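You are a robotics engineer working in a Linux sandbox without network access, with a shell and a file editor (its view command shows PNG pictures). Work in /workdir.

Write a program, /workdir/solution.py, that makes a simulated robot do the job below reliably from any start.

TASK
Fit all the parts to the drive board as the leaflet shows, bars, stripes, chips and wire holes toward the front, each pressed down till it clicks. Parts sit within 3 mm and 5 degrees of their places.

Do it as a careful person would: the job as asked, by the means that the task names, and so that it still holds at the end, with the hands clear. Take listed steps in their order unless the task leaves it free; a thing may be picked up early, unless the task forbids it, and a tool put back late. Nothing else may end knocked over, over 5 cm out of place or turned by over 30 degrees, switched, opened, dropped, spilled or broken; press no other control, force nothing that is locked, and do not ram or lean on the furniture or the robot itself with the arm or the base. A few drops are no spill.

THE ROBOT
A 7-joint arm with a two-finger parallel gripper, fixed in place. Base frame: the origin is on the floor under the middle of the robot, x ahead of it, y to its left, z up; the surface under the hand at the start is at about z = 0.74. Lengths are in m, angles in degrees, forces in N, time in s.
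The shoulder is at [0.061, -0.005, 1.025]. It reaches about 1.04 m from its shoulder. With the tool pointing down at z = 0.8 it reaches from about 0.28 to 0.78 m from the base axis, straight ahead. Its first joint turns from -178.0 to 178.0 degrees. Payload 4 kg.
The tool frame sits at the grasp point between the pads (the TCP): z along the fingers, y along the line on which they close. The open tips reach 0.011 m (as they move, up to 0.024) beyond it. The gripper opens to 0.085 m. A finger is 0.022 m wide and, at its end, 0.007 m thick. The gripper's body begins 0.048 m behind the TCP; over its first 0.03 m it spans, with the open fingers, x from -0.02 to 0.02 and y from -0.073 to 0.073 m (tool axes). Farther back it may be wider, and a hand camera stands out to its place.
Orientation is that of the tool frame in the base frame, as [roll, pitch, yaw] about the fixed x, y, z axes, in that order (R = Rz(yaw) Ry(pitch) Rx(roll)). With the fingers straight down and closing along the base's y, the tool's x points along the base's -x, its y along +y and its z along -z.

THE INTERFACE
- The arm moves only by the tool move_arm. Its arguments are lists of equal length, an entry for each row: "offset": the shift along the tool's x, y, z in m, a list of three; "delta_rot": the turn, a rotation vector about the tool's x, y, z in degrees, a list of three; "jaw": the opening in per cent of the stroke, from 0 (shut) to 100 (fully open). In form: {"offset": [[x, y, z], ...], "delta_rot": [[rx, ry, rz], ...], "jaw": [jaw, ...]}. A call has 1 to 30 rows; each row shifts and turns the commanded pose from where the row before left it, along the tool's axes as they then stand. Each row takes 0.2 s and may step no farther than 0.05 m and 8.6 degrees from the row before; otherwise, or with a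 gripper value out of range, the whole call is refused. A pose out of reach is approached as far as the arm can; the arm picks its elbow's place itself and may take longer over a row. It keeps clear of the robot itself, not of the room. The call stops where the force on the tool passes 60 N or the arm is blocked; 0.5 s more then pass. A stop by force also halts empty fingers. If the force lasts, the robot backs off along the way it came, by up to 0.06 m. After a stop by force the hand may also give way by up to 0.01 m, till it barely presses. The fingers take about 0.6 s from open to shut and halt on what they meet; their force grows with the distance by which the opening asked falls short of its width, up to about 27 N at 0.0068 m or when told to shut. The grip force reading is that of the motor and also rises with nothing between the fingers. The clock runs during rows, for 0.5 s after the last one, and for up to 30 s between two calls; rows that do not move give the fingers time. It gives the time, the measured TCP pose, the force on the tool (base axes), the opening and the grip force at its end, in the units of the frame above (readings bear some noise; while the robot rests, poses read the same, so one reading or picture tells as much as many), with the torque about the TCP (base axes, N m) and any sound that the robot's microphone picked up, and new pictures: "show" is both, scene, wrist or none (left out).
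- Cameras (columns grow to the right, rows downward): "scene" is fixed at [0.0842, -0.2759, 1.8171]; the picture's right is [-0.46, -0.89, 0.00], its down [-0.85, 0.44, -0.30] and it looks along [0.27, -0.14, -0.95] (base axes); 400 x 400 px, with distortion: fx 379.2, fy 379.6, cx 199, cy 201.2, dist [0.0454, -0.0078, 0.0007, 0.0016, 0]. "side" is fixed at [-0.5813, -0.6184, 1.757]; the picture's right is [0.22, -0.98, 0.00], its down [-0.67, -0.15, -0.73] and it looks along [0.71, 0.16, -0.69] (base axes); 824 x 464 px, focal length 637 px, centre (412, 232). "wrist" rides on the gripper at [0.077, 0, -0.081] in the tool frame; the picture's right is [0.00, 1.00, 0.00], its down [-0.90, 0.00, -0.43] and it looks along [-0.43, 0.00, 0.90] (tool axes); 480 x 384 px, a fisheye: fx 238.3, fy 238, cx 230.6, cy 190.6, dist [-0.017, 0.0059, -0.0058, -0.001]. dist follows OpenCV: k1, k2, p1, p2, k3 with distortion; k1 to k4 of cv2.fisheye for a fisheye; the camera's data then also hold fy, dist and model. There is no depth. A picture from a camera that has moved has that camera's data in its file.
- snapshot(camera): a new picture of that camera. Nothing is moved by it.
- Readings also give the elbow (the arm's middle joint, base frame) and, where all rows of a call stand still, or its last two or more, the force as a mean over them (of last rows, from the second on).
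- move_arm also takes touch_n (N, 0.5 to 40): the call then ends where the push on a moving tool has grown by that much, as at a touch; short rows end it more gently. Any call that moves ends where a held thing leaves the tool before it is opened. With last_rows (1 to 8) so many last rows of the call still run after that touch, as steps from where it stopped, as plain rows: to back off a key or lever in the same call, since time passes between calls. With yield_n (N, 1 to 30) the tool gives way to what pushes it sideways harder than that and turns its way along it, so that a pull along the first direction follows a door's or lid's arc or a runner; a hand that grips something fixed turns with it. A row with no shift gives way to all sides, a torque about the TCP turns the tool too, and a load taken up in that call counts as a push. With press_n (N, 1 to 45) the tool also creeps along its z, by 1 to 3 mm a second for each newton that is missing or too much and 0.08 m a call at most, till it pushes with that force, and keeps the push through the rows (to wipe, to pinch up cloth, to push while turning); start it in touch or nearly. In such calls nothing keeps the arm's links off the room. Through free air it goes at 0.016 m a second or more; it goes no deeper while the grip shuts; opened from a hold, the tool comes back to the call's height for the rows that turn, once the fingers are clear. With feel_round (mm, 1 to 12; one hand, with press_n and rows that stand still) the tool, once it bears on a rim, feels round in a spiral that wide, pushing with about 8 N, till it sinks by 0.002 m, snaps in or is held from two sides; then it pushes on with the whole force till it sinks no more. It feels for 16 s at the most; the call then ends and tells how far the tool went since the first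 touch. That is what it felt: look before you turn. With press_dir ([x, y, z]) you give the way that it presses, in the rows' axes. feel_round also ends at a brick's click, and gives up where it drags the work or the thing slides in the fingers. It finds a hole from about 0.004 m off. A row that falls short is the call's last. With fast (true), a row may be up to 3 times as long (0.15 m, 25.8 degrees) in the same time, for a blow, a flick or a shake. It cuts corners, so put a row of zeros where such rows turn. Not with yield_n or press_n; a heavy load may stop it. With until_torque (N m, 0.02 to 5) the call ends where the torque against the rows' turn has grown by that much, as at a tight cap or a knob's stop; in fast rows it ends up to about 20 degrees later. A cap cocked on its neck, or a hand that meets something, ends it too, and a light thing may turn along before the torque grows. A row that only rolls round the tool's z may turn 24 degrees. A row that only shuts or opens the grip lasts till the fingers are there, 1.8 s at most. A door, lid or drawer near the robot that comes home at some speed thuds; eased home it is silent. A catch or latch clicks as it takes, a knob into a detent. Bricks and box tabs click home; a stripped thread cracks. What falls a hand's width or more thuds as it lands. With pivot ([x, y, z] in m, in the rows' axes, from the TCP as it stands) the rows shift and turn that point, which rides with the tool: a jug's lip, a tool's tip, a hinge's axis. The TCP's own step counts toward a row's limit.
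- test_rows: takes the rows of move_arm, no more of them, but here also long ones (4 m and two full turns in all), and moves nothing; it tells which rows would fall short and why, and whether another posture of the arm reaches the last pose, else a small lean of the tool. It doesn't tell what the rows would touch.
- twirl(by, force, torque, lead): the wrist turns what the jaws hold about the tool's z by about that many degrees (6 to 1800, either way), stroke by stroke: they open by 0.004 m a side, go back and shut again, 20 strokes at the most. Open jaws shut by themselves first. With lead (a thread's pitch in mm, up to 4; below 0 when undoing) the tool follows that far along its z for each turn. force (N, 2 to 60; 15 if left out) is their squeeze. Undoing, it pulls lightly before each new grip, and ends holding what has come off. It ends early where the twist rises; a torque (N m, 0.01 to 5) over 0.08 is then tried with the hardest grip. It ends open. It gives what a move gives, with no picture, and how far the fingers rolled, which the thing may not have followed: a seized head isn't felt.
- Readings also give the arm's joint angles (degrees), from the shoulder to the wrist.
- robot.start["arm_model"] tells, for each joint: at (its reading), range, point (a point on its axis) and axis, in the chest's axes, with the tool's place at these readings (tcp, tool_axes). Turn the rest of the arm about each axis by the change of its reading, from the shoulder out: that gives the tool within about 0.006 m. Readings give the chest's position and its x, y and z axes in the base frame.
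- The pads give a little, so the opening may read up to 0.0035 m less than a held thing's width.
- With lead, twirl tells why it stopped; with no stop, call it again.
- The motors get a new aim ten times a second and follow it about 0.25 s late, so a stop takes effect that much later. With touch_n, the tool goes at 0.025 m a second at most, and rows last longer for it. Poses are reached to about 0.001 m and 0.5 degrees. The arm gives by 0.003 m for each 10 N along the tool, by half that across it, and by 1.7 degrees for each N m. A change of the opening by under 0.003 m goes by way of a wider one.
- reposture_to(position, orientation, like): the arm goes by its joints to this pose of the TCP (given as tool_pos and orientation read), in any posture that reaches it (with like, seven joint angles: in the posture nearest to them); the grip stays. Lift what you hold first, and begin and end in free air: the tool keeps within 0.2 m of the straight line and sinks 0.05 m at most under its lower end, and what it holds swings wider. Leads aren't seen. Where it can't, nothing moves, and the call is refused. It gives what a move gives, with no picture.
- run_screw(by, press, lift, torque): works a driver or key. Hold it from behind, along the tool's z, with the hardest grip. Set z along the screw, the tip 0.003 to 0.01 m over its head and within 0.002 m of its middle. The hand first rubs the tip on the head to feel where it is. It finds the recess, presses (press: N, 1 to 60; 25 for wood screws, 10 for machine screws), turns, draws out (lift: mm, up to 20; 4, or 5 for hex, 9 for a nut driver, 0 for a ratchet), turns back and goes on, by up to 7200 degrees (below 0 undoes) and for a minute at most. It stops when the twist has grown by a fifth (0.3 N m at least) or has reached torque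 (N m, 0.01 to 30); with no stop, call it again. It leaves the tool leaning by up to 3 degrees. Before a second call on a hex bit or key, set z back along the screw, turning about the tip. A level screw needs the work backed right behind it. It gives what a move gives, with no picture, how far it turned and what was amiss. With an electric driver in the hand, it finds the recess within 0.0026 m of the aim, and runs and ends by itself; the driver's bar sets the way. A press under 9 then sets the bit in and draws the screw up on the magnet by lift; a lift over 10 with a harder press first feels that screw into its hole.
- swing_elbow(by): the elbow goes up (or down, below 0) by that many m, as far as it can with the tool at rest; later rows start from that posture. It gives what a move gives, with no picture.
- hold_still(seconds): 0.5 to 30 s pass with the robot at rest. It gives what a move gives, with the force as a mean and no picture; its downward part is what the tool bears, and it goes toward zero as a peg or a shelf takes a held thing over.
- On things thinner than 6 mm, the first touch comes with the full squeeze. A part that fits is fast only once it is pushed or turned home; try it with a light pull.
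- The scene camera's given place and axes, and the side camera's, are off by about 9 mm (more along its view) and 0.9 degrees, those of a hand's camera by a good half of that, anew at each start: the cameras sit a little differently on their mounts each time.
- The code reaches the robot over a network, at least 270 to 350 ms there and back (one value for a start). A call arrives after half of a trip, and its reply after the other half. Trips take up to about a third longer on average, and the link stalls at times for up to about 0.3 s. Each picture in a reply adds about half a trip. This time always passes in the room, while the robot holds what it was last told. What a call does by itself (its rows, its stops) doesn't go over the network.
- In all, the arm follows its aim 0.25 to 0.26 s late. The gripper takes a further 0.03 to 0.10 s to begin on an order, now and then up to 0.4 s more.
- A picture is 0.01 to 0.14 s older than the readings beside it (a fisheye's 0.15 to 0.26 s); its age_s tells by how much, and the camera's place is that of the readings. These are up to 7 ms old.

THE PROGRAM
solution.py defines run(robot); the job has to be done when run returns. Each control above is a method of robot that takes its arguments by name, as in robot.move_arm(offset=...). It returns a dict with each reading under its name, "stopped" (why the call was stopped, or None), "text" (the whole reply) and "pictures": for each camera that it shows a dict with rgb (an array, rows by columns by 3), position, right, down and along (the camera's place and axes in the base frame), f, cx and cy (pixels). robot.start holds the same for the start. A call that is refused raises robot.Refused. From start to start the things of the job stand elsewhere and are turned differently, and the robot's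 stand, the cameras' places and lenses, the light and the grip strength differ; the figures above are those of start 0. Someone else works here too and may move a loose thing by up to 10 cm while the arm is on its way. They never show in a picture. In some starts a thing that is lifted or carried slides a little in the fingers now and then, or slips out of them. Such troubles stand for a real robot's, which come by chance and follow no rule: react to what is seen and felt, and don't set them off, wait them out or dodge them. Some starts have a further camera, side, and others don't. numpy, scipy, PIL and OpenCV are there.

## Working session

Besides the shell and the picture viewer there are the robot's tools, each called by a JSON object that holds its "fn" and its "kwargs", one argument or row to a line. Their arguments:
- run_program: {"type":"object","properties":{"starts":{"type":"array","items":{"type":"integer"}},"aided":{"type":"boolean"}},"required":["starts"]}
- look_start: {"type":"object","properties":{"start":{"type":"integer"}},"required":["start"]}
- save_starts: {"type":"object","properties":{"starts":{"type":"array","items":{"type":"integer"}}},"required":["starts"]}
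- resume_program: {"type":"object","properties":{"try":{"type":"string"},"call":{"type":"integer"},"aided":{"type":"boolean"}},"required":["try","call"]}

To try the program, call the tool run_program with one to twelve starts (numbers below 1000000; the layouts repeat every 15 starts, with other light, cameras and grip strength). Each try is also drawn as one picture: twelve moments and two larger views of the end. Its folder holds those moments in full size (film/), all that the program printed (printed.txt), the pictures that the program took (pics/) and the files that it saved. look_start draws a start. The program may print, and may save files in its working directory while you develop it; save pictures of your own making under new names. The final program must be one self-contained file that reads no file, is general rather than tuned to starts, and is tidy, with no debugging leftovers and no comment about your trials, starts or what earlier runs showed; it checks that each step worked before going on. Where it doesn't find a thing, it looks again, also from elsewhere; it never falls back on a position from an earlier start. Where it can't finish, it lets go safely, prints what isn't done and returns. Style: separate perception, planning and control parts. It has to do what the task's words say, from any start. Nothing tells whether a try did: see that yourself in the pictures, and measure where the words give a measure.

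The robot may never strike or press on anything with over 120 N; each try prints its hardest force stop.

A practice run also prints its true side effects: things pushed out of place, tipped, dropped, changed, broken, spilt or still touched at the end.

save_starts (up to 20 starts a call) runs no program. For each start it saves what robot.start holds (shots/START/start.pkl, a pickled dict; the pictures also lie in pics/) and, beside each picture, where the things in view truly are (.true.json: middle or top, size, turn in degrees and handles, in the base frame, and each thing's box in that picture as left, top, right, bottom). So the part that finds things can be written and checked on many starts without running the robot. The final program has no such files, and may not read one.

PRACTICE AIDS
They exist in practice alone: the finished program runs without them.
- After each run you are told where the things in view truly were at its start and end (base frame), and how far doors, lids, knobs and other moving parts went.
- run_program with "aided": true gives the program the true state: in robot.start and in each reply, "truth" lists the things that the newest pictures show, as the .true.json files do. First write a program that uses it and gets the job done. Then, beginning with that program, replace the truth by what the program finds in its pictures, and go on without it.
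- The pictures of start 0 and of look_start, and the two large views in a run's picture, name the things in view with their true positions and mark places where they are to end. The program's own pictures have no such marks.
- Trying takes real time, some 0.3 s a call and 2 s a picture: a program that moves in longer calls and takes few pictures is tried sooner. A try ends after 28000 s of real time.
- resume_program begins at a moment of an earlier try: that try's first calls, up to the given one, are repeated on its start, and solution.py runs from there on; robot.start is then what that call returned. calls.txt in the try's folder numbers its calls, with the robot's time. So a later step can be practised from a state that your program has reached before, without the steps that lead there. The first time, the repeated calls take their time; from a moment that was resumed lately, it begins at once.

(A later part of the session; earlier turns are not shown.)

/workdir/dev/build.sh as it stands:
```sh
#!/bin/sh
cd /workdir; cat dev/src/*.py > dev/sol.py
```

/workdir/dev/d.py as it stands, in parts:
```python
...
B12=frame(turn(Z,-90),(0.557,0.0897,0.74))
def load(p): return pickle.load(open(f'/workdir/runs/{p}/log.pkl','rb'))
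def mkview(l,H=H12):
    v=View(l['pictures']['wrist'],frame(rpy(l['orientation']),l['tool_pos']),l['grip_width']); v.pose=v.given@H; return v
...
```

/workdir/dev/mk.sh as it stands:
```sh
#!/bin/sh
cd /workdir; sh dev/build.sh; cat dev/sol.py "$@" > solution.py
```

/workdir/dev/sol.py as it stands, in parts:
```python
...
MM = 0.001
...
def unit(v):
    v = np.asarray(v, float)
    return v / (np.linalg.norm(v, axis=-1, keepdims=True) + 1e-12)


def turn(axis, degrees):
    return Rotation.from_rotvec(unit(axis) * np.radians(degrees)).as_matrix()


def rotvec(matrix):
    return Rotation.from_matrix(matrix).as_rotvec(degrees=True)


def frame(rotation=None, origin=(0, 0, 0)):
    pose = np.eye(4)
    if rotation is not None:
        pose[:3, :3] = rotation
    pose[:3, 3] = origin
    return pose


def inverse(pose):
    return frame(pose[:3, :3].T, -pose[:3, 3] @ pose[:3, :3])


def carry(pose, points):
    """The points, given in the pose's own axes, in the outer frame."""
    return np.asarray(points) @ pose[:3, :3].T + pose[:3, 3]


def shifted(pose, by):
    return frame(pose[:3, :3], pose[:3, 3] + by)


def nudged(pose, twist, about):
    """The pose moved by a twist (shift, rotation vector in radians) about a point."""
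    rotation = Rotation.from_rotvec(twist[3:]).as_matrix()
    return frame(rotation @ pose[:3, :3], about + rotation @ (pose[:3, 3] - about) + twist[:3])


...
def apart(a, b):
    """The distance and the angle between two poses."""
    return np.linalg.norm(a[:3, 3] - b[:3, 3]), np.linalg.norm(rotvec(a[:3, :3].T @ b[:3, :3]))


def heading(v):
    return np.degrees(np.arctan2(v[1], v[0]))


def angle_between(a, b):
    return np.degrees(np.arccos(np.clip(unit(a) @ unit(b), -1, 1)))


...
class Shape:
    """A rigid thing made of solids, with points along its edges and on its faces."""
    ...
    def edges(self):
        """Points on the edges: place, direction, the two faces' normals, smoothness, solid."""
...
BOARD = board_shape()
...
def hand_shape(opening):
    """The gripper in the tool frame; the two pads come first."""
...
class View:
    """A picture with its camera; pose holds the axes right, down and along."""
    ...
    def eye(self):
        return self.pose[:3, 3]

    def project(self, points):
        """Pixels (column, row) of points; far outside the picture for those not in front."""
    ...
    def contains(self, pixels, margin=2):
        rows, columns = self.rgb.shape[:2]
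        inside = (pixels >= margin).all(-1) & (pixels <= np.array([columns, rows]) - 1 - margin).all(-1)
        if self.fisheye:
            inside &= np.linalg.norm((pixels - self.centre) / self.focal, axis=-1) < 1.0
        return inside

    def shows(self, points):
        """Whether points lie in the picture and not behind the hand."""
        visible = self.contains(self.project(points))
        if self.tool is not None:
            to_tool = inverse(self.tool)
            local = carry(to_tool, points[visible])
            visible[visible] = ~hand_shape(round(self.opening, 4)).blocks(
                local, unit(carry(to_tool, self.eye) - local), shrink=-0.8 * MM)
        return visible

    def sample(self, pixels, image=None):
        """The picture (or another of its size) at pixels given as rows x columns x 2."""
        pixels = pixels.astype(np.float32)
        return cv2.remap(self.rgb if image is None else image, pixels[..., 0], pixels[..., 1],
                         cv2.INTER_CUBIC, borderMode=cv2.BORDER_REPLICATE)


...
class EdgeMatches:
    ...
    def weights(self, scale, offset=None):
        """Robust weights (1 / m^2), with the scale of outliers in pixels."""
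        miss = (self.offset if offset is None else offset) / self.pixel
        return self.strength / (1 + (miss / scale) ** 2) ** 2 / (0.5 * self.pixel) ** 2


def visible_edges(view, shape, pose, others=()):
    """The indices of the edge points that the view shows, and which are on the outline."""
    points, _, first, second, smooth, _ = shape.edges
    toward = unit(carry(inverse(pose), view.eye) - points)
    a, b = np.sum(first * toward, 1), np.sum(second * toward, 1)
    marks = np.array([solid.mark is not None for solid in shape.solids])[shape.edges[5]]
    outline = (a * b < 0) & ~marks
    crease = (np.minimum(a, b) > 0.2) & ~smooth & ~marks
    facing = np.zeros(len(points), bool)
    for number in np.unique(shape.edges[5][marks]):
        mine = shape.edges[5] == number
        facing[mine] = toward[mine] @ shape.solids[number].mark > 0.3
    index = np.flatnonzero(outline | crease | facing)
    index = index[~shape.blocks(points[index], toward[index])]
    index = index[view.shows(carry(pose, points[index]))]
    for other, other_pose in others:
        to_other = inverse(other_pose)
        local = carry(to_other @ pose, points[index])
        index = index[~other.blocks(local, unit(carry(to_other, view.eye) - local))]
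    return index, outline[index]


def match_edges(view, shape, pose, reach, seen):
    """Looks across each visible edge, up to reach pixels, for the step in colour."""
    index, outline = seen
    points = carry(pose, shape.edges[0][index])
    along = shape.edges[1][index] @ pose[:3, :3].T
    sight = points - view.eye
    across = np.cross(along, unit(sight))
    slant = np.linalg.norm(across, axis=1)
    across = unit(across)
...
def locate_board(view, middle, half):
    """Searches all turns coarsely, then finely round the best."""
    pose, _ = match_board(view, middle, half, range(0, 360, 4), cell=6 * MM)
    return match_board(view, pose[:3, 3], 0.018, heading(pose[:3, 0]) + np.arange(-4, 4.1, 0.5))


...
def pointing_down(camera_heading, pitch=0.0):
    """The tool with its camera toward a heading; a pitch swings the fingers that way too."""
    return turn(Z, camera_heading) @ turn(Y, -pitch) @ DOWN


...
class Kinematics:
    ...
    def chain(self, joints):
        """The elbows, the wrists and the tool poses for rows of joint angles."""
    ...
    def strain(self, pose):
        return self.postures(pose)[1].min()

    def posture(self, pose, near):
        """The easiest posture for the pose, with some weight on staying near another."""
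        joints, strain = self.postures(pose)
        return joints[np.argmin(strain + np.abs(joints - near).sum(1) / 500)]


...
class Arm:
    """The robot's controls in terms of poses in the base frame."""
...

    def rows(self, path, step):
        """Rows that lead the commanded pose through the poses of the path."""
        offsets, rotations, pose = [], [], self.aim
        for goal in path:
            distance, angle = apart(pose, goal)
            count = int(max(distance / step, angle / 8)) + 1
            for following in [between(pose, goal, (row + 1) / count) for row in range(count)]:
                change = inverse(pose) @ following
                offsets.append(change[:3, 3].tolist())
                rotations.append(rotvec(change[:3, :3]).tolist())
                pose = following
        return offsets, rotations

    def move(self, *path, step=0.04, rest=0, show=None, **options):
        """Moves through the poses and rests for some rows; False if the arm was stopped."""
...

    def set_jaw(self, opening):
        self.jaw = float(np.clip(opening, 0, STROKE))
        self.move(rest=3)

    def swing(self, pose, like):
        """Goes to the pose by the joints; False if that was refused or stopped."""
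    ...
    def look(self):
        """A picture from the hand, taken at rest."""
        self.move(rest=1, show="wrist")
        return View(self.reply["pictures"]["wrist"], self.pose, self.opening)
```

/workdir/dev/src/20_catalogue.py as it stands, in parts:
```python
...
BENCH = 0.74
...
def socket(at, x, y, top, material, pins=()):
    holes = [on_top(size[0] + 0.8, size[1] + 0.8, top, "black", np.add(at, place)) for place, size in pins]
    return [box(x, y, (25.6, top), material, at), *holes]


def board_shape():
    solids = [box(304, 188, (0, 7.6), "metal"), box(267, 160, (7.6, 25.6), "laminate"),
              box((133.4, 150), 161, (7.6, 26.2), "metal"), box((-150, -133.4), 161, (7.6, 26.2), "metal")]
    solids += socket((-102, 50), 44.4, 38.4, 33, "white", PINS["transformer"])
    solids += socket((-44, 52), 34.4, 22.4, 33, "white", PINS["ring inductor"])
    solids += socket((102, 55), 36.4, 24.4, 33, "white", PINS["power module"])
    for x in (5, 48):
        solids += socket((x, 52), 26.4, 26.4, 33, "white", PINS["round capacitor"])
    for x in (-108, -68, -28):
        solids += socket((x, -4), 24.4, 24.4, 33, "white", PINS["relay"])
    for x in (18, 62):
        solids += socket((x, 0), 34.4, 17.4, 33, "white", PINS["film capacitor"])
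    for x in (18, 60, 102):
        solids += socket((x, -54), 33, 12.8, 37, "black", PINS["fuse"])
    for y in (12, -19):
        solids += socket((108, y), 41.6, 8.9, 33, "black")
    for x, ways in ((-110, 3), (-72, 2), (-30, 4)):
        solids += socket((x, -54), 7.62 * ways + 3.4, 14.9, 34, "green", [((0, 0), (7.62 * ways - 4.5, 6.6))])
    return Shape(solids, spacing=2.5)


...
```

{"fn": "run_program", "kwargs": {
  "starts": [10,7]
}}

```text
start 10: the program ran to its end; ended at 141 s after 33 calls; force stops 0; side effects: none; picture: runs/008_start10/film.png
truly, at the start (base frame, m): film capacitor middle [0.284, -0.423, 0.75], turned 45.0 degrees; film capacitor middle [0.652, -0.047, 0.747], turned 142.0 degrees; red fuse middle [0.372, -0.569, 0.744], turned 154.0 degrees; blue fuse middle [0.681, 0.025, 0.744], turned -35.0 degrees; orange fuse middle [0.26, -0.319, 0.744], turned 99.0 degrees; three-way connector middle [0.436, -0.61, 0.752], turned -106.0 degrees; two-way connector middle [0.205, -0.472, 0.752], turned 51.0 degrees; four-way connector middle [0.575, -0.099, 0.752], turned -99.0 degrees; cube relay middle [0.58, -0.438, 0.756], turned -157.0 degrees; cube relay middle [0.18, -0.691, 0.756], turned 120.0 degrees; cube relay middle [0.48, -0.158, 0.756], turned -32.0 degrees; red card middle [0.319, -0.588, 0.774], turned -135.0 degrees; purple card middle [0.654, -0.215, 0.774], turned -138.0 degrees; ring inductor middle [0.527, -0.236, 0.768], turned -129.0 degrees; power module middle [0.422, -0.251, 0.753], turned 45.0 degrees; round capacitor middle [0.809, -0.18, 0.764], turned -34.0 degrees
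truly, at the end (base frame, m): film capacitor middle [0.284, -0.423, 0.75], turned 45.0 degrees; film capacitor middle [0.652, -0.047, 0.747], turned 142.0 degrees; red fuse middle [0.372, -0.569, 0.744], turned 154.0 degrees; blue fuse middle [0.681, 0.025, 0.744], turned -35.0 degrees; orange fuse middle [0.26, -0.319, 0.744], turned 99.0 degrees; three-way connector middle [0.436, -0.61, 0.752], turned -106.0 degrees; two-way connector middle [0.205, -0.472, 0.752], turned 51.0 degrees; four-way connector middle [0.575, -0.099, 0.752], turned -99.0 degrees; cube relay middle [0.58, -0.438, 0.756], turned -157.0 degrees; cube relay middle [0.18, -0.691, 0.756], turned 120.0 degrees; cube relay middle [0.48, -0.158, 0.756], turned -32.0 degrees; red card middle [0.319, -0.588, 0.774], turned -135.0 degrees; purple card middle [0.654, -0.215, 0.774], turned -138.0 degrees; ring inductor middle [0.527, -0.236, 0.768], turned -129.0 degrees; power module middle [0.422, -0.251, 0.753], turned 45.0 degrees; round capacitor middle [0.809, -0.18, 0.764], turned -34.0 degrees
 0.07 sink 0.030 [-54.  31.   0. 131.  13. -27.  -6.] -> [ 0. -0.  0. -0.  0.  0. -0.] 7.5s [ 0.2  0.4 -0.3] None
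s0.6 dev 0.01 sink 0.004 [-26.  34.  37. 127.  54. -28. 126.] -> [-0. -1. -0.  1.  1.  1. -0.] 7.6s [-0.5  0.2  0.3] None
s0.3 dev 0.04 sink 0.032 [ -28.   35.   17.  118.   53.   46. -137.] -> [ 1. -0.  1.  0. -0. -0.  1.] 14.2s [0.3 0.1 0. ] None
s0.1 dev 0.10 sink 0.061 [-100.   49.  -13.   82.  -22.   83.  142.] -> [-1.  1. -1. -0.  1. -0. -1.] 14.9s [-0.  -0.1 -0.3] None
unreach
unreach
s0.1 dev 0.02 sink 0.010 [-43.  16.   0. 120.   0.  43.  -3.] -> [ 1. -0.  2.  0. -1.  0.  1.] 8.2s [-0.2 -0.  -0.3] None
{'stopped': None, 'text': 'would fall short: row 2, 3 (row 2: joint 4 at its end (1 is at the shoulder); short by 0.142 m and 0.0 degrees; no clear posture reaches the last pose from here)', 'would fall short': 'row 2, 3 (row 2: joint 4 at its end (1 is at the shoulder); short by 0.142 m and 0.0 degrees; no clear posture reaches the last pose from here)', 'pictures': {}}
{'stopped': None, 'text': 'every row is in reach', 'every row is in reach': '', 'pictures': {}}
cam -40 25.3 [ 0.8 -0.5  0.8] [-0.01, 0.02, 0.0] stopped in row 3: the force on the tool changed by as much as was asked; the commanded pose now lies on the row's line, as far along as the tool got
cam -50 23.6 [ 0.2 -0.6  0.8] [0.0, 0.04, 0.05] stopped in row 3: the force on the tool changed by as much as was asked; the commanded pose now lies on the row's line, as far along as the tool got
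cam -60 33.5 [ 0.5 -1.   0.4] [-0.01, 0.03, 0.0] stopped in row 3: the force on the tool changed by as much as was asked; the commanded pose now lies on the row's line, as far along as the tool got
tip 0 23.3 23.7 [-0.1  0.1  1.4] [-0.03, 0.0, -0.04] stopped in row 3: the force on the tool changed by as much as was asked; the commanded pose now lies on the row's line, as far along as the tool got
tip 50 23.6 23.7 [0.1 0.9 1.6] [-0.02, 0.02, 0.01] stopped in row 3: the force on the tool changed by as much as was asked; the commanded pose now lies on the row's line, as far along as the tool got
tip 65 20.0 20.0 [-0.4 -0.1  1. ] [0.0, 0.0, -0.02] stopped in row 3: the force on the tool changed by as much as was asked; the commanded pose now lies on the row's line, as far along as the tool got
tip 80 37.5 14.9 [-0.6 -0.3 -0.7] [0.03, -0.01, 0.01] stopped in row 3: the force on the tool changed by as much as was asked; the commanded pose now lies on the row's line, as far along as the tool got

start 7: the program ran to its end; ended at 116 s after 27 calls; force stops 0; side effects: none; picture: runs/008_start7/film.png
truly, at the start (base frame, m): film capacitor middle [0.556, -0.28, 0.747], turned 75.0 degrees; film capacitor middle [0.692, 0.269, 0.747], turned -110.0 degrees; red fuse middle [0.659, 0.027, 0.747], turned 90.0 degrees; blue fuse middle [0.361, 0.53, 0.744], turned 139.0 degrees; orange fuse middle [0.325, -0.141, 0.744], turned -133.0 degrees; three-way connector middle [0.395, 0.071, 0.752], turned -40.0 degrees; two-way connector middle [0.44, 0.181, 0.752], turned 89.0 degrees; four-way connector middle [0.592, 0.587, 0.752], turned 62.0 degrees; cube relay middle [0.444, 0.325, 0.751], turned 138.0 degrees; cube relay middle [0.443, -0.123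, 0.756], turned -134.0 degrees; cube relay middle [0.735, 0.389, 0.756], turned 85.0 degrees; red card middle [0.599, -0.084, 0.774], turned -88.0 degrees; purple card middle [0.573, 0.43, 0.774], turned -90.0 degrees; ring inductor middle [0.523, 0.58, 0.759], turned -58.0 degrees; power module middle [0.444, 0.39, 0.753], turned -12.0 degrees; round capacitor middle [0.652, 0.551, 0.764], turned 51.0 degrees
truly, at the end (base frame, m): film capacitor middle [0.556, -0.28, 0.747], turned 75.0 degrees; film capacitor middle [0.692, 0.269, 0.747], turned -110.0 degrees; red fuse middle [0.659, 0.027, 0.747], turned 90.0 degrees; blue fuse middle [0.361, 0.53, 0.744], turned 139.0 degrees; orange fuse middle [0.325, -0.141, 0.744], turned -133.0 degrees; three-way connector middle [0.395, 0.071, 0.752], turned -40.0 degrees; two-way connector middle [0.44, 0.181, 0.752], turned 89.0 degrees; four-way connector middle [0.592, 0.587, 0.752], turned 62.0 degrees; cube relay middle [0.444, 0.325, 0.751], turned 138.0 degrees; cube relay middle [0.443, -0.123, 0.756], turned -134.0 degrees; cube relay middle [0.735, 0.389, 0.756], turned 85.0 degrees; red card middle [0.599, -0.084, 0.774], turned -88.0 degrees; purple card middle [0.573, 0.43, 0.774], turned -90.0 degrees; ring inductor middle [0.523, 0.58, 0.759], turned -58.0 degrees; power module middle [0.444, 0.39, 0.753], turned -12.0 degrees; round capacitor middle [0.652, 0.551, 0.764], turned 51.0 degrees
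k 0.000 [-23.  19.   0. 120.   0.  42.  23.] -> [-0.  0.  0. -0. -0.  0.  1.] 4.6s [ 0.1 -0.2  0.4] None
s0.1 dev 0.13 sink 0.000 [  55.   43.    0.   75.    0.   63. -146.] -> [ 1.  0.  2. -0. -1.  0.  1.] 9.4s [-0.2  0.4  0. ] None
s0.0 dev 0.00 sink 0.000 [55. 43.  0. 75.  0. 63. 54.] -> [-1.  0. -2.  0.  1. -0. -1.] 10.9s [-0.3  0.   0.3] None
s0.0 dev 0.00 sink 0.001 [ 55.  43.   0.  75.   0.  63. 104.] -> [-2.  0. -3.  0.  2. -0. -2.] 3.6s [-0.3  0.2  0. ] None
unreach
unreach
s0.5 dev 0.07 sink 0.039 [  61.   34.   36.  129.   27.   48. -139.] -> [ 1. -1.  1.  1.  0. -0.  1.] 13.1s [-0.1  0.3 -0.2] None
s0.3 dev 0.11 sink 0.055 [-57.  34. -18. 121. -27.  61. 150.] -> [ 0.  0.  1. -0. -0.  0.  0.] 15.4s [0.  0.6 0.1] None
s1.2 dev 0.02 sink 0.000 [ -4.  63. -34.  59.  13. 107. 154.] -> [ 0.  1.  1. -1. -0. -0.  0.] 3.8s [-0.   0.  -0.2] None
s0.2 dev 0.01 sink 0.007 [  4.  56. -12.  64.   1. 100. -15.] -> [ 0.  0.  1.  0. -1. -0.  1.] 9.4s [-0.4  0.  -0.1] None
s0.3 dev 0.03 sink 0.002 [ 37.  10.   0. 130.   0.  40. -38.] -> [-3.  0. -3.  0.  1. -0. -1.] 4.0s [-0.3 -0.2 -0.1] None
{'stopped': None, 'text': 'would fall short: row 2, 3 (row 2: joint 4 at its end (1 is at the shoulder); short by 0.051 m and 0.0 degrees; no clear posture reaches the last pose from here)', 'would fall short': 'row 2, 3 (row 2: joint 4 at its end (1 is at the shoulder); short by 0.051 m and 0.0 degrees; no clear posture reaches the last pose from here)', 'pictures': {}}
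{'stopped': None, 'text': 'every row is in reach', 'every row is in reach': '', 'pictures': {}}
it found no way there; nothing moved
it found no way there; nothing moved
it found no way there; nothing moved
tip 0 10.9 10.9 [-0.4  0.1  0.5] [-0.01, -0.01, -0.02] stopped in row 3: the force on the tool changed by as much as was asked; the commanded pose now lies on the row's line, as far along as the tool got
tip 50 15.5 15.4 [ 0.2  1.1 -0.3] [0.02, -0.02, 0.01] stopped in row 3: the force on the tool changed by as much as was asked; the commanded pose now lies on the row's line, as far along as the tool got
tip 65 14.6 14.6 [-0.2  0.2  1.7] [-0.04, 0.02, -0.02] stopped in row 3: the force on the tool changed by as much as was asked; the commanded pose now lies on the row's line, as far along as the tool got
tip 80 37.4 12.7 [-0.4  0.6  0.6] [0.04, -0.05, -0.04] stopped in row 3: the force on the tool changed by as much as was asked; the commanded pose now lies on the row's line, as far along as the tool got
```

```bash
ls -la --time-style=full-iso /workdir/runs/ | tail -3
```

```text
drwxr-xr-x  4 agent agent 4096 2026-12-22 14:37:19.266213440 +0000 007_start12
drwxr-xr-x  4 agent agent 4096 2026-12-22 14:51:15.786253431 +0000 008_start10
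drwxr-xr-x  4 agent agent 4096 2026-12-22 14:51:04.994252915 +0000 008_start7
```

```bash
cd /workdir/dev
cat >> src/35_board.py <<'EOF'


def solve_edges(blocks, stiffness, pull, reach):
    """Robust least squares over (matches, rows) blocks, with a spring on each unknown."""
    change = np.zeros(len(stiffness))
    for scale in (reach, reach / 2, reach / 3):
        normal, right = np.diag(stiffness), stiffness * pull
        for matches, rows in blocks:
            weighted = rows.T * matches.weights(max(scale, 0.6), matches.offset - rows @ change)
            normal, right = normal + weighted @ rows, right + weighted @ matches.offset
        change = np.linalg.solve(normal, right)
    return change


def edge_share(matches):
    """The share of the edge points that the pictures confirm."""
    found = [each.strength * (np.abs(each.offset) < 0.8 * each.pixel) for each in matches]
    return np.concatenate(found).sum() / (sum(map(len, found)) + 10)


def calibrate(views, board, mount, reaches):
    """Fits the board's pose and the camera's mount to the board's and the pads' edges.

    The mount is the camera's true pose in its given pose. Each view may also be a little
    off by itself. Returns the two poses and the share of edges that were confirmed.
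    """
    spread = [0.05, 0.05, 0.002, 0.001, 0.001, 0.2] + [0.01] * 3 + [0.02] * 3
    spread += ([0.35 * MM] * 3 + [0.001] * 3) * len(views)
    moved = np.zeros(len(spread))
    for reach in reaches:
        blocks = []
        for number, view in enumerate(views):
            own = slice(12 + 6 * number, 18 + 6 * number)
            steady = view.given @ mount
            pads = Shape(hand_shape(view.opening).solids[:2])
            for shape, pose in ((pads, view.tool), (BOARD, board)):
                view.pose = steady if shape is pads else nudged(steady, moved[own], steady[:3, 3])
                matches = match_edges(view, shape, pose, reach, pad_edges(view, pads) if shape is pads
                                      else visible_edges(view, shape, pose))
                rows = np.zeros((len(matches.offset), len(spread)))
                rows[:, 6:12] = -matches.rows(view.eye) @ np.kron(np.eye(2), view.pose[:3, :3])
                if shape is BOARD:
                    rows[:, :6], rows[:, own] = matches.rows(board[:3, 3]), -matches.rows(view.eye)
                blocks.append((matches, rows / 3))
                matches.offset, matches.pixel = matches.offset / 3, matches.pixel / 3
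                matches.strength = matches.strength / 81
        change = solve_edges(blocks, np.power(spread, -2.0), -moved, reach)
        moved += change
        board = nudged(board, change[:6], board[:3, 3])
        mount = mount @ nudged(np.eye(4), change[6:12], np.zeros(3))
    return board, mount, blocks
EOF
python3 - <<'EOF'
s=open('src/35_board.py').read()
a=s.index('def calibrate')
s=s[:a]+'''def pad_matches(view, reach):
    """The outlines of the two pads, whose places in the tool frame are known."""
    hand = hand_shape(view.opening)
    pads = Shape(hand.solids[:2])
    index, outline = facing_edges(pads, carry(inverse(view.tool), view.eye))
    points = pads.edges[0][index]
    toward = unit(carry(inverse(view.tool), view.eye) - points)
    rest = Shape(hand.solids[2:])
    clear = outline & ~rest.blocks(points - 0.2 * toward, toward, shrink=-1.5 * MM)
    return match_edges(view, pads, view.tool, reach, (index[clear], outline[clear]))


def calibrate(views, board, mount, reaches):
    """Fits the board's pose and the camera's mount to the board's and the pads' edges.

    The mount is the camera's true pose in its given pose. Each view may also be a little
    off by itself. Returns the two poses and the share of edges that were confirmed.
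    """
    spread = [0.05, 0.05, 0.001, 0.0005, 0.0005, 0.2] + [0.01] * 3 + [0.02] * 3
    spread += ([0.35 * MM] * 3 + [0.001] * 3) * len(views)
    moved = np.zeros(len(spread))
    for reach in reaches:
        blocks = []
        for number, view in enumerate(views):
            own = slice(12 + 6 * number, 18 + 6 * number)
            view.pose = view.given @ mount
            on_pads = pad_matches(view, reach)
            view.pose = nudged(view.pose, moved[own], view.eye)
            on_board = match_edges(view, BOARD, board, reach, visible_edges(view, BOARD, board))
            for matches in (on_pads, on_board):
                rows = np.zeros((len(matches.offset), len(spread)))
                rows[:, 6:12] = -matches.rows(view.eye) @ np.kron(np.eye(2), view.pose[:3, :3])
                blocks.append((matches, rows))
            rows[:, :6], rows[:, own] = on_board.rows(board[:3, 3]), -on_board.rows(view.eye)
        change = solve_edges(blocks, np.power(spread, -2.0), -moved, reach)
        moved += change
        board = nudged(board, change[:6], board[:3, 3])
        mount = mount @ nudged(np.eye(4), change[6:12], np.zeros(3))
    return board, mount, edge_share([matches for matches, _ in blocks[1::2]])
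'''
open('src/35_board.py','w').write(s)
s=open('src/30_views.py').read()
a=s.index('def visible_edges'); b=s.index('def match_edges')
s=s[:a]+'''def facing_edges(shape, eye):
    """The indices of the edge points seen from a place in the shape's own frame, and which are outline."""
    points, _, first, second, smooth, number = shape.edges
    toward = unit(eye - points)
    a, b = np.sum(first * toward, 1), np.sum(second * toward, 1)
    mark = np.array([np.zeros(3) if solid.mark is None else solid.mark for solid in shape.solids])[number]
    plain = ~mark.any(1)
    outline = plain & (a * b < 0)
    crease = plain & (np.minimum(a, b) > 0.2) & ~smooth
    index = np.flatnonzero(outline | crease | (np.sum(mark * toward, 1) > 0.3))
    index = index[~shape.blocks(points[index], toward[index])]
    return index, outline[index]


def visible_edges(view, shape, pose, others=()):
    """Like facing_edges, without the points that the hand or other (shape, pose) pairs hide."""
    index, outline = facing_edges(shape, carry(inverse(pose), view.eye))
    seen = view.shows(carry(pose, shape.edges[0][index]), others)
    return index[seen], outline[seen]


'''+s[b:]
a=s.index('    def shows'); b=s.index('    def sample')
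s=s[:a]+'''    def shows(self, points, others=()):
        """Whether points lie in the picture and neither behind the hand nor behind other things."""
        visible = self.contains(self.project(points))
        hand = [] if self.tool is None else [(hand_shape(self.opening), self.tool)]
        for shape, pose in hand + list(others):
            local = carry(inverse(pose), points[visible])
            toward = unit(carry(inverse(pose), self.eye) - local)
            visible[visible] = ~shape.blocks(local + 0.5 * MM * toward, toward, shrink=-0.3 * MM)
        return visible

'''+s[b:]
open('src/30_views.py','w').write(s)
EOF
cat >> src/60_kinematics.py <<'EOF'

    def twist(self, start, end):
        """How far the tool turns about its own axis when the joints go straight from start to end."""
        poses = self.chain(np.linspace(start, end, 16))[2]
        return sum(rotvec(a[:3, :3].T @ b[:3, :3])[2] for a, b in zip(poses, poses[1:]))

    def arc(self, start, end, twist):
        """Poses on a way round the shoulder, with the turn about the tool's axis nearest to twist."""
        axis = np.cross(start[:3, 2], end[:3, 2])
        tilt = angle_between(start[:3, 2], end[:3, 2])
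        roll = rotvec((turn(axis, tilt) @ start[:3, :3]).T @ end[:3, :3])[2]
        roll += 360 * round((twist - roll) / 360)
        ends = [pose[:3, 3] - self.shoulder for pose in (start, end)]
        polar = [(np.hypot(*place[:2]), heading(place), place[2]) for place in ends]
        count = int(max(apart(start, end)[0] / 0.04, np.hypot(roll, tilt) / 15)) + 1
        poses = []
        for share in (np.arange(count) + 1) / count:
            radius, around, height = np.add(polar[0], share * np.subtract(polar[1], polar[0]))
            poses.append(frame(turn(axis, share * tilt) @ start[:3, :3] @ turn(Z, share * roll),
                               self.shoulder + turn(Z, around) @ (radius, 0, height)))
        return poses
EOF
python3 - <<'EOF'
s=open('src/80_arm.py').read()
s=s.replace('''    def rows(self, path, step):''','''    def rows(self, path, step, swing=8.0):''').replace("angle / 8)","angle / swing)")
s=s.replace('''    def set_jaw''','''    def can_follow(self, path):
        offsets, rotations = self.rows(path[:-1:1 + len(path) // 25] + path[-1:], step=1.0, swing=90.0)
        try:
            reply = self.robot.test_rows(offset=offsets, delta_rot=rotations, jaw=[100] * len(offsets))
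        except self.robot.Refused:
            return False
        return "would fall short" not in reply

    def set_jaw''')
open('src/80_arm.py','w').write(s)
EOF
cat > x2.py <<'EOF'

def run(robot):
    import time,pickle
    np.set_printoptions(suppress=True,linewidth=170,precision=1)
    a=Arm(robot); K=a.kinematics; log=[]
    B,l=locate_board(View(robot.start['pictures']['scene']),(0.45,0),0.6)
    cam=inverse(a.pose)@View(robot.start['pictures']['wrist']).given
    def go(t):
        q=K.posture(t,a.joints); path=K.arc(a.aim,t,K.twist(a.joints,q)); t0=a.reply['t']
        if a.can_follow(path): a.move(*path); how='r'
        else: a.swing(t,q); how='S'
        print(how,'%.1f'%(a.reply['t']-t0),int(np.abs(a.joints-q).max()),round(apart(a.pose,t)[0]*1000,1),a.stopped or '',end=' | ')
    def view(P,d,h,pitches,tag):
        for p in pitches:
            R=pointing_down(heading(P-K.shoulder)+h,p); C=R@cam[:3,:3]
            t=frame(R,P-d*C[:,2]-R@cam[:3,3])
            if K.strain(t)<2: break
        else: print('none',tag); return
        go(t); v=a.look(); log.append(dict(a.reply,tag=tag)); return v
    v=view(B[:3,3],0.30,0,(20,10,0),'first')
    B,l=locate_board(v,B[:3,3],0.08); B,M,s=calibrate([v],B,np.eye(4),(5,3,2))
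    vs=[view(carry(B,(0,0,0.03)),0.2,h,(10,0,20,-10),'cal') for h in (130,45,-45,-130)]
    vs=[q for q in vs if q is not None]+[v]
    B,M,s=calibrate(vs,B,M,(6,4,3,2,1.5,1.5)); print('\nboard',B[:3,3]*1000,heading(B[:3,0]),M[:3,3]*1000,rotvec(M[:3,:3])*100,s)
    for x,y in [(.4,-.17),(.2,-.19),(0,-.19),(-.2,-.19),(-.4,-.17),(-.38,.06),(-.19,.07),(0,.09),(.19,.07),(.38,.08)]:
        view(carry(B,(x,y,0)),0.27,0,(20,10,0,30,40,-10),'survey')
    log.append(dict(robot.snapshot(camera='scene'),tag='scene'))
    pickle.dump(log,open('log.pkl','wb'))
EOF
python3 - <<'EOF'
from d import *
V=[mkview(l) for l in load('005_start12')[:16]]
for sel in ([3,7,11,15],[1,5,9,13],[3],range(16)):
    t=time.time()
    B,M,s=calibrate([V[i] for i in sel],shifted(B12,(0.002,0.002,0)),np.eye(4),(6,4,3,2,1.5,1.5)); print(B[:3,3]*1000,heading(B[:3,0]),M[:3,3]*1000,rotvec(M[:3,:3]),s,time.time()-t)
EOF
sh mk.sh dev/x2.py
```

```text
[557.473  89.507 737.854] -90.48071075096396 [-0.22   1.013  2.17 ] [0.498 0.27  0.782] 0.8814409445161282 0.7195925712585449
[557.22   89.795 738.232] -90.53699032709117 [-0.298  0.902  2.133] [0.592 0.255 0.816] 0.8782876243458385 0.7310199737548828
[558.123  89.658 739.499] -90.09308642311666 [0.194 3.319 1.635] [0.589 0.343 0.44 ] 0.8317586598841249 0.19525384902954102
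[557.102  89.726 738.168] -90.25152422190027 [-0.756  0.82   1.879] [0.463 0.352 0.577] 0.8794503425893923 3.025092840194702
```

```bash
cd /workdir/dev && python3 - <<'EOF'
s=open('src/35_board.py').read()
a=s.index('def pad_matches')
s=s[:a]+'''def calibrate(views, board, mount, reaches):
    """Fits the board's pose and the camera's mount to the board's edges.

    The mount is the camera's true pose in its given pose. Each view may also be a little
    off by itself. Returns the two poses and the share of edges that were confirmed.
    """
    spread = [0.05, 0.05, 0.0001, 0.0001, 0.0001, 0.2] + [0.006] * 3 + [0.012] * 3
    spread += ([0.35 * MM] * 3 + [0.001] * 3) * len(views)
    moved = np.zeros(len(spread))
    for reach in reaches:
        blocks = []
        for number, view in enumerate(views):
            own = slice(12 + 6 * number, 18 + 6 * number)
            view.pose = view.given @ mount
            view.pose = nudged(view.pose, moved[own], view.eye)
            matches = match_edges(view, BOARD, board, reach, visible_edges(view, BOARD, board))
            rows = np.zeros((len(matches.offset), len(spread)))
            rows[:, :6], rows[:, own] = matches.rows(board[:3, 3]), -matches.rows(view.eye)
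            rows[:, 6:12] = rows[:, own] @ np.kron(np.eye(2), view.pose[:3, :3])
            blocks.append((matches, rows))
        change = solve_edges(blocks, np.power(spread, -2.0), -moved, reach)
        moved += change
        board = nudged(board, change[:6], board[:3, 3])
        mount = mount @ nudged(np.eye(4), change[6:12], np.zeros(3))
    return levelled(board), mount, edge_share([matches for matches, _ in blocks])


def levelled(pose):
    """The nearest pose that stands flat on the bench."""
    return frame(turn(Z, heading(pose[:3, 0])), (*pose[:2, 3], BENCH))
'''
open('src/35_board.py','w').write(s)
s=open('src/20_catalogue.py').read()
s=s.replace('25.6','26.4').replace('7.6)','8.2)').replace('(7.6,','(8.2,').replace('26.2','27').replace(', 33, "white"',', 33.8, "white"').replace('8.9, 33,','8.9, 33.8,').replace('12.8, 37,','12.8, 37.7,').replace('14.9, 34,','14.9, 34.7,').replace('size[0] + 0.8, size[1] + 0.8','size[0] + 1, size[1] + 1')
open('src/20_catalogue.py','w').write(s)
s=open('x2.py').read()
s=s.replace("vs=[view(carry(B,(0,0,0.03)),0.2,h,(10,0,20,-10),'cal') for h in (130,45,-45,-130)]","vs=[view(carry(B,(x,0,0.03)),0.19,h,(10,0,20,-10),'cal') for h,x in ((135,0.07),(45,-0.07),(-45,0.07),(-135,-0.07))]")
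open('x2.py','w').write(s)
EOF
python3 - <<'EOF'
from d import *
V=[mkview(l) for l in load('005_start12')[:16]]
for sel in ([3,7,11,15],[0,2,8,10],[4,6,12,14],[3],range(16)):
    t=time.time()
    B,M,s=calibrate([V[i] for i in sel],shifted(B12,(0.002,0.002,0)),np.eye(4),(6,4,3,2,1.5,1.5)); print(B[:3,3]*1000,heading(B[:3,0]),M[:3,3]*1000,rotvec(M[:3,:3]),s,time.time()-t)
EOF
sed -n '/^def board_shape/,/return Shape/p' src/20_catalogue.py; sh mk.sh dev/x2.py
```

```text
[557.196  89.629 740.   ] -89.86612453515406 [-0.419  2.767 -0.368] [0.522 0.465 0.191] 0.8853987702886742 0.7006428241729736
[556.98   89.519 740.   ] -90.02214432970496 [-0.446  1.808 -0.572] [0.344 0.446 0.358] 0.8866296100689119 0.6995580196380615
[556.778  89.977 740.   ] -89.7797050960333 [-0.719  1.973 -0.492] [0.38  0.421 0.112] 0.8670515020511219 0.584601879119873
[554.495  89.743 740.   ] -89.9313372912609 [ 0.016  1.179 -1.598] [0.592 0.414 0.29 ] 0.8361875038525566 0.16901230812072754
[557.024  89.698 740.   ] -89.94587592566114 [-0.6    2.235 -0.334] [0.463 0.454 0.277] 0.8812000684739095 2.631239414215088
def board_shape():
    solids = [box(304, 188, (0, 8.2), "metal"), box(267, 160, (8.2, 26.4), "laminate"),
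              box((133.4, 150), 161, (8.2, 27), "metal"), box((-150, -133.4), 161, (8.2, 27), "metal")]
    solids += socket((-102, 50), 44.4, 38.4, 33.8, "white", PINS["transformer"])
    solids += socket((-44, 52), 34.4, 22.4, 33.8, "white", PINS["ring inductor"])
    solids += socket((102, 55), 36.4, 24.4, 33.8, "white", PINS["power module"])
    for x in (5, 48):
        solids += socket((x, 52), 26.4, 26.4, 33.8, "white", PINS["round capacitor"])
    for x in (-108, -68, -28):
        solids += socket((x, -4), 24.4, 24.4, 33.8, "white", PINS["relay"])
    for x in (18, 62):
        solids += socket((x, 0), 34.4, 17.4, 33.8, "white", PINS["film capacitor"])
    for x in (18, 60, 102):
        solids += socket((x, -54), 33, 12.8, 37.7, "black", PINS["fuse"])
    for y in (12, -19):
        solids += socket((108, y), 41.6, 8.9, 33.8, "black")
    for x, ways in ((-110, 3), (-72, 2), (-30, 4)):
        solids += socket((x, -54), 7.62 * ways + 3.4, 14.9, 34.7, "green", [((0, 0), (7.62 * ways - 4.5, 6.6))])
    return Shape(solids, spacing=2.5)
```

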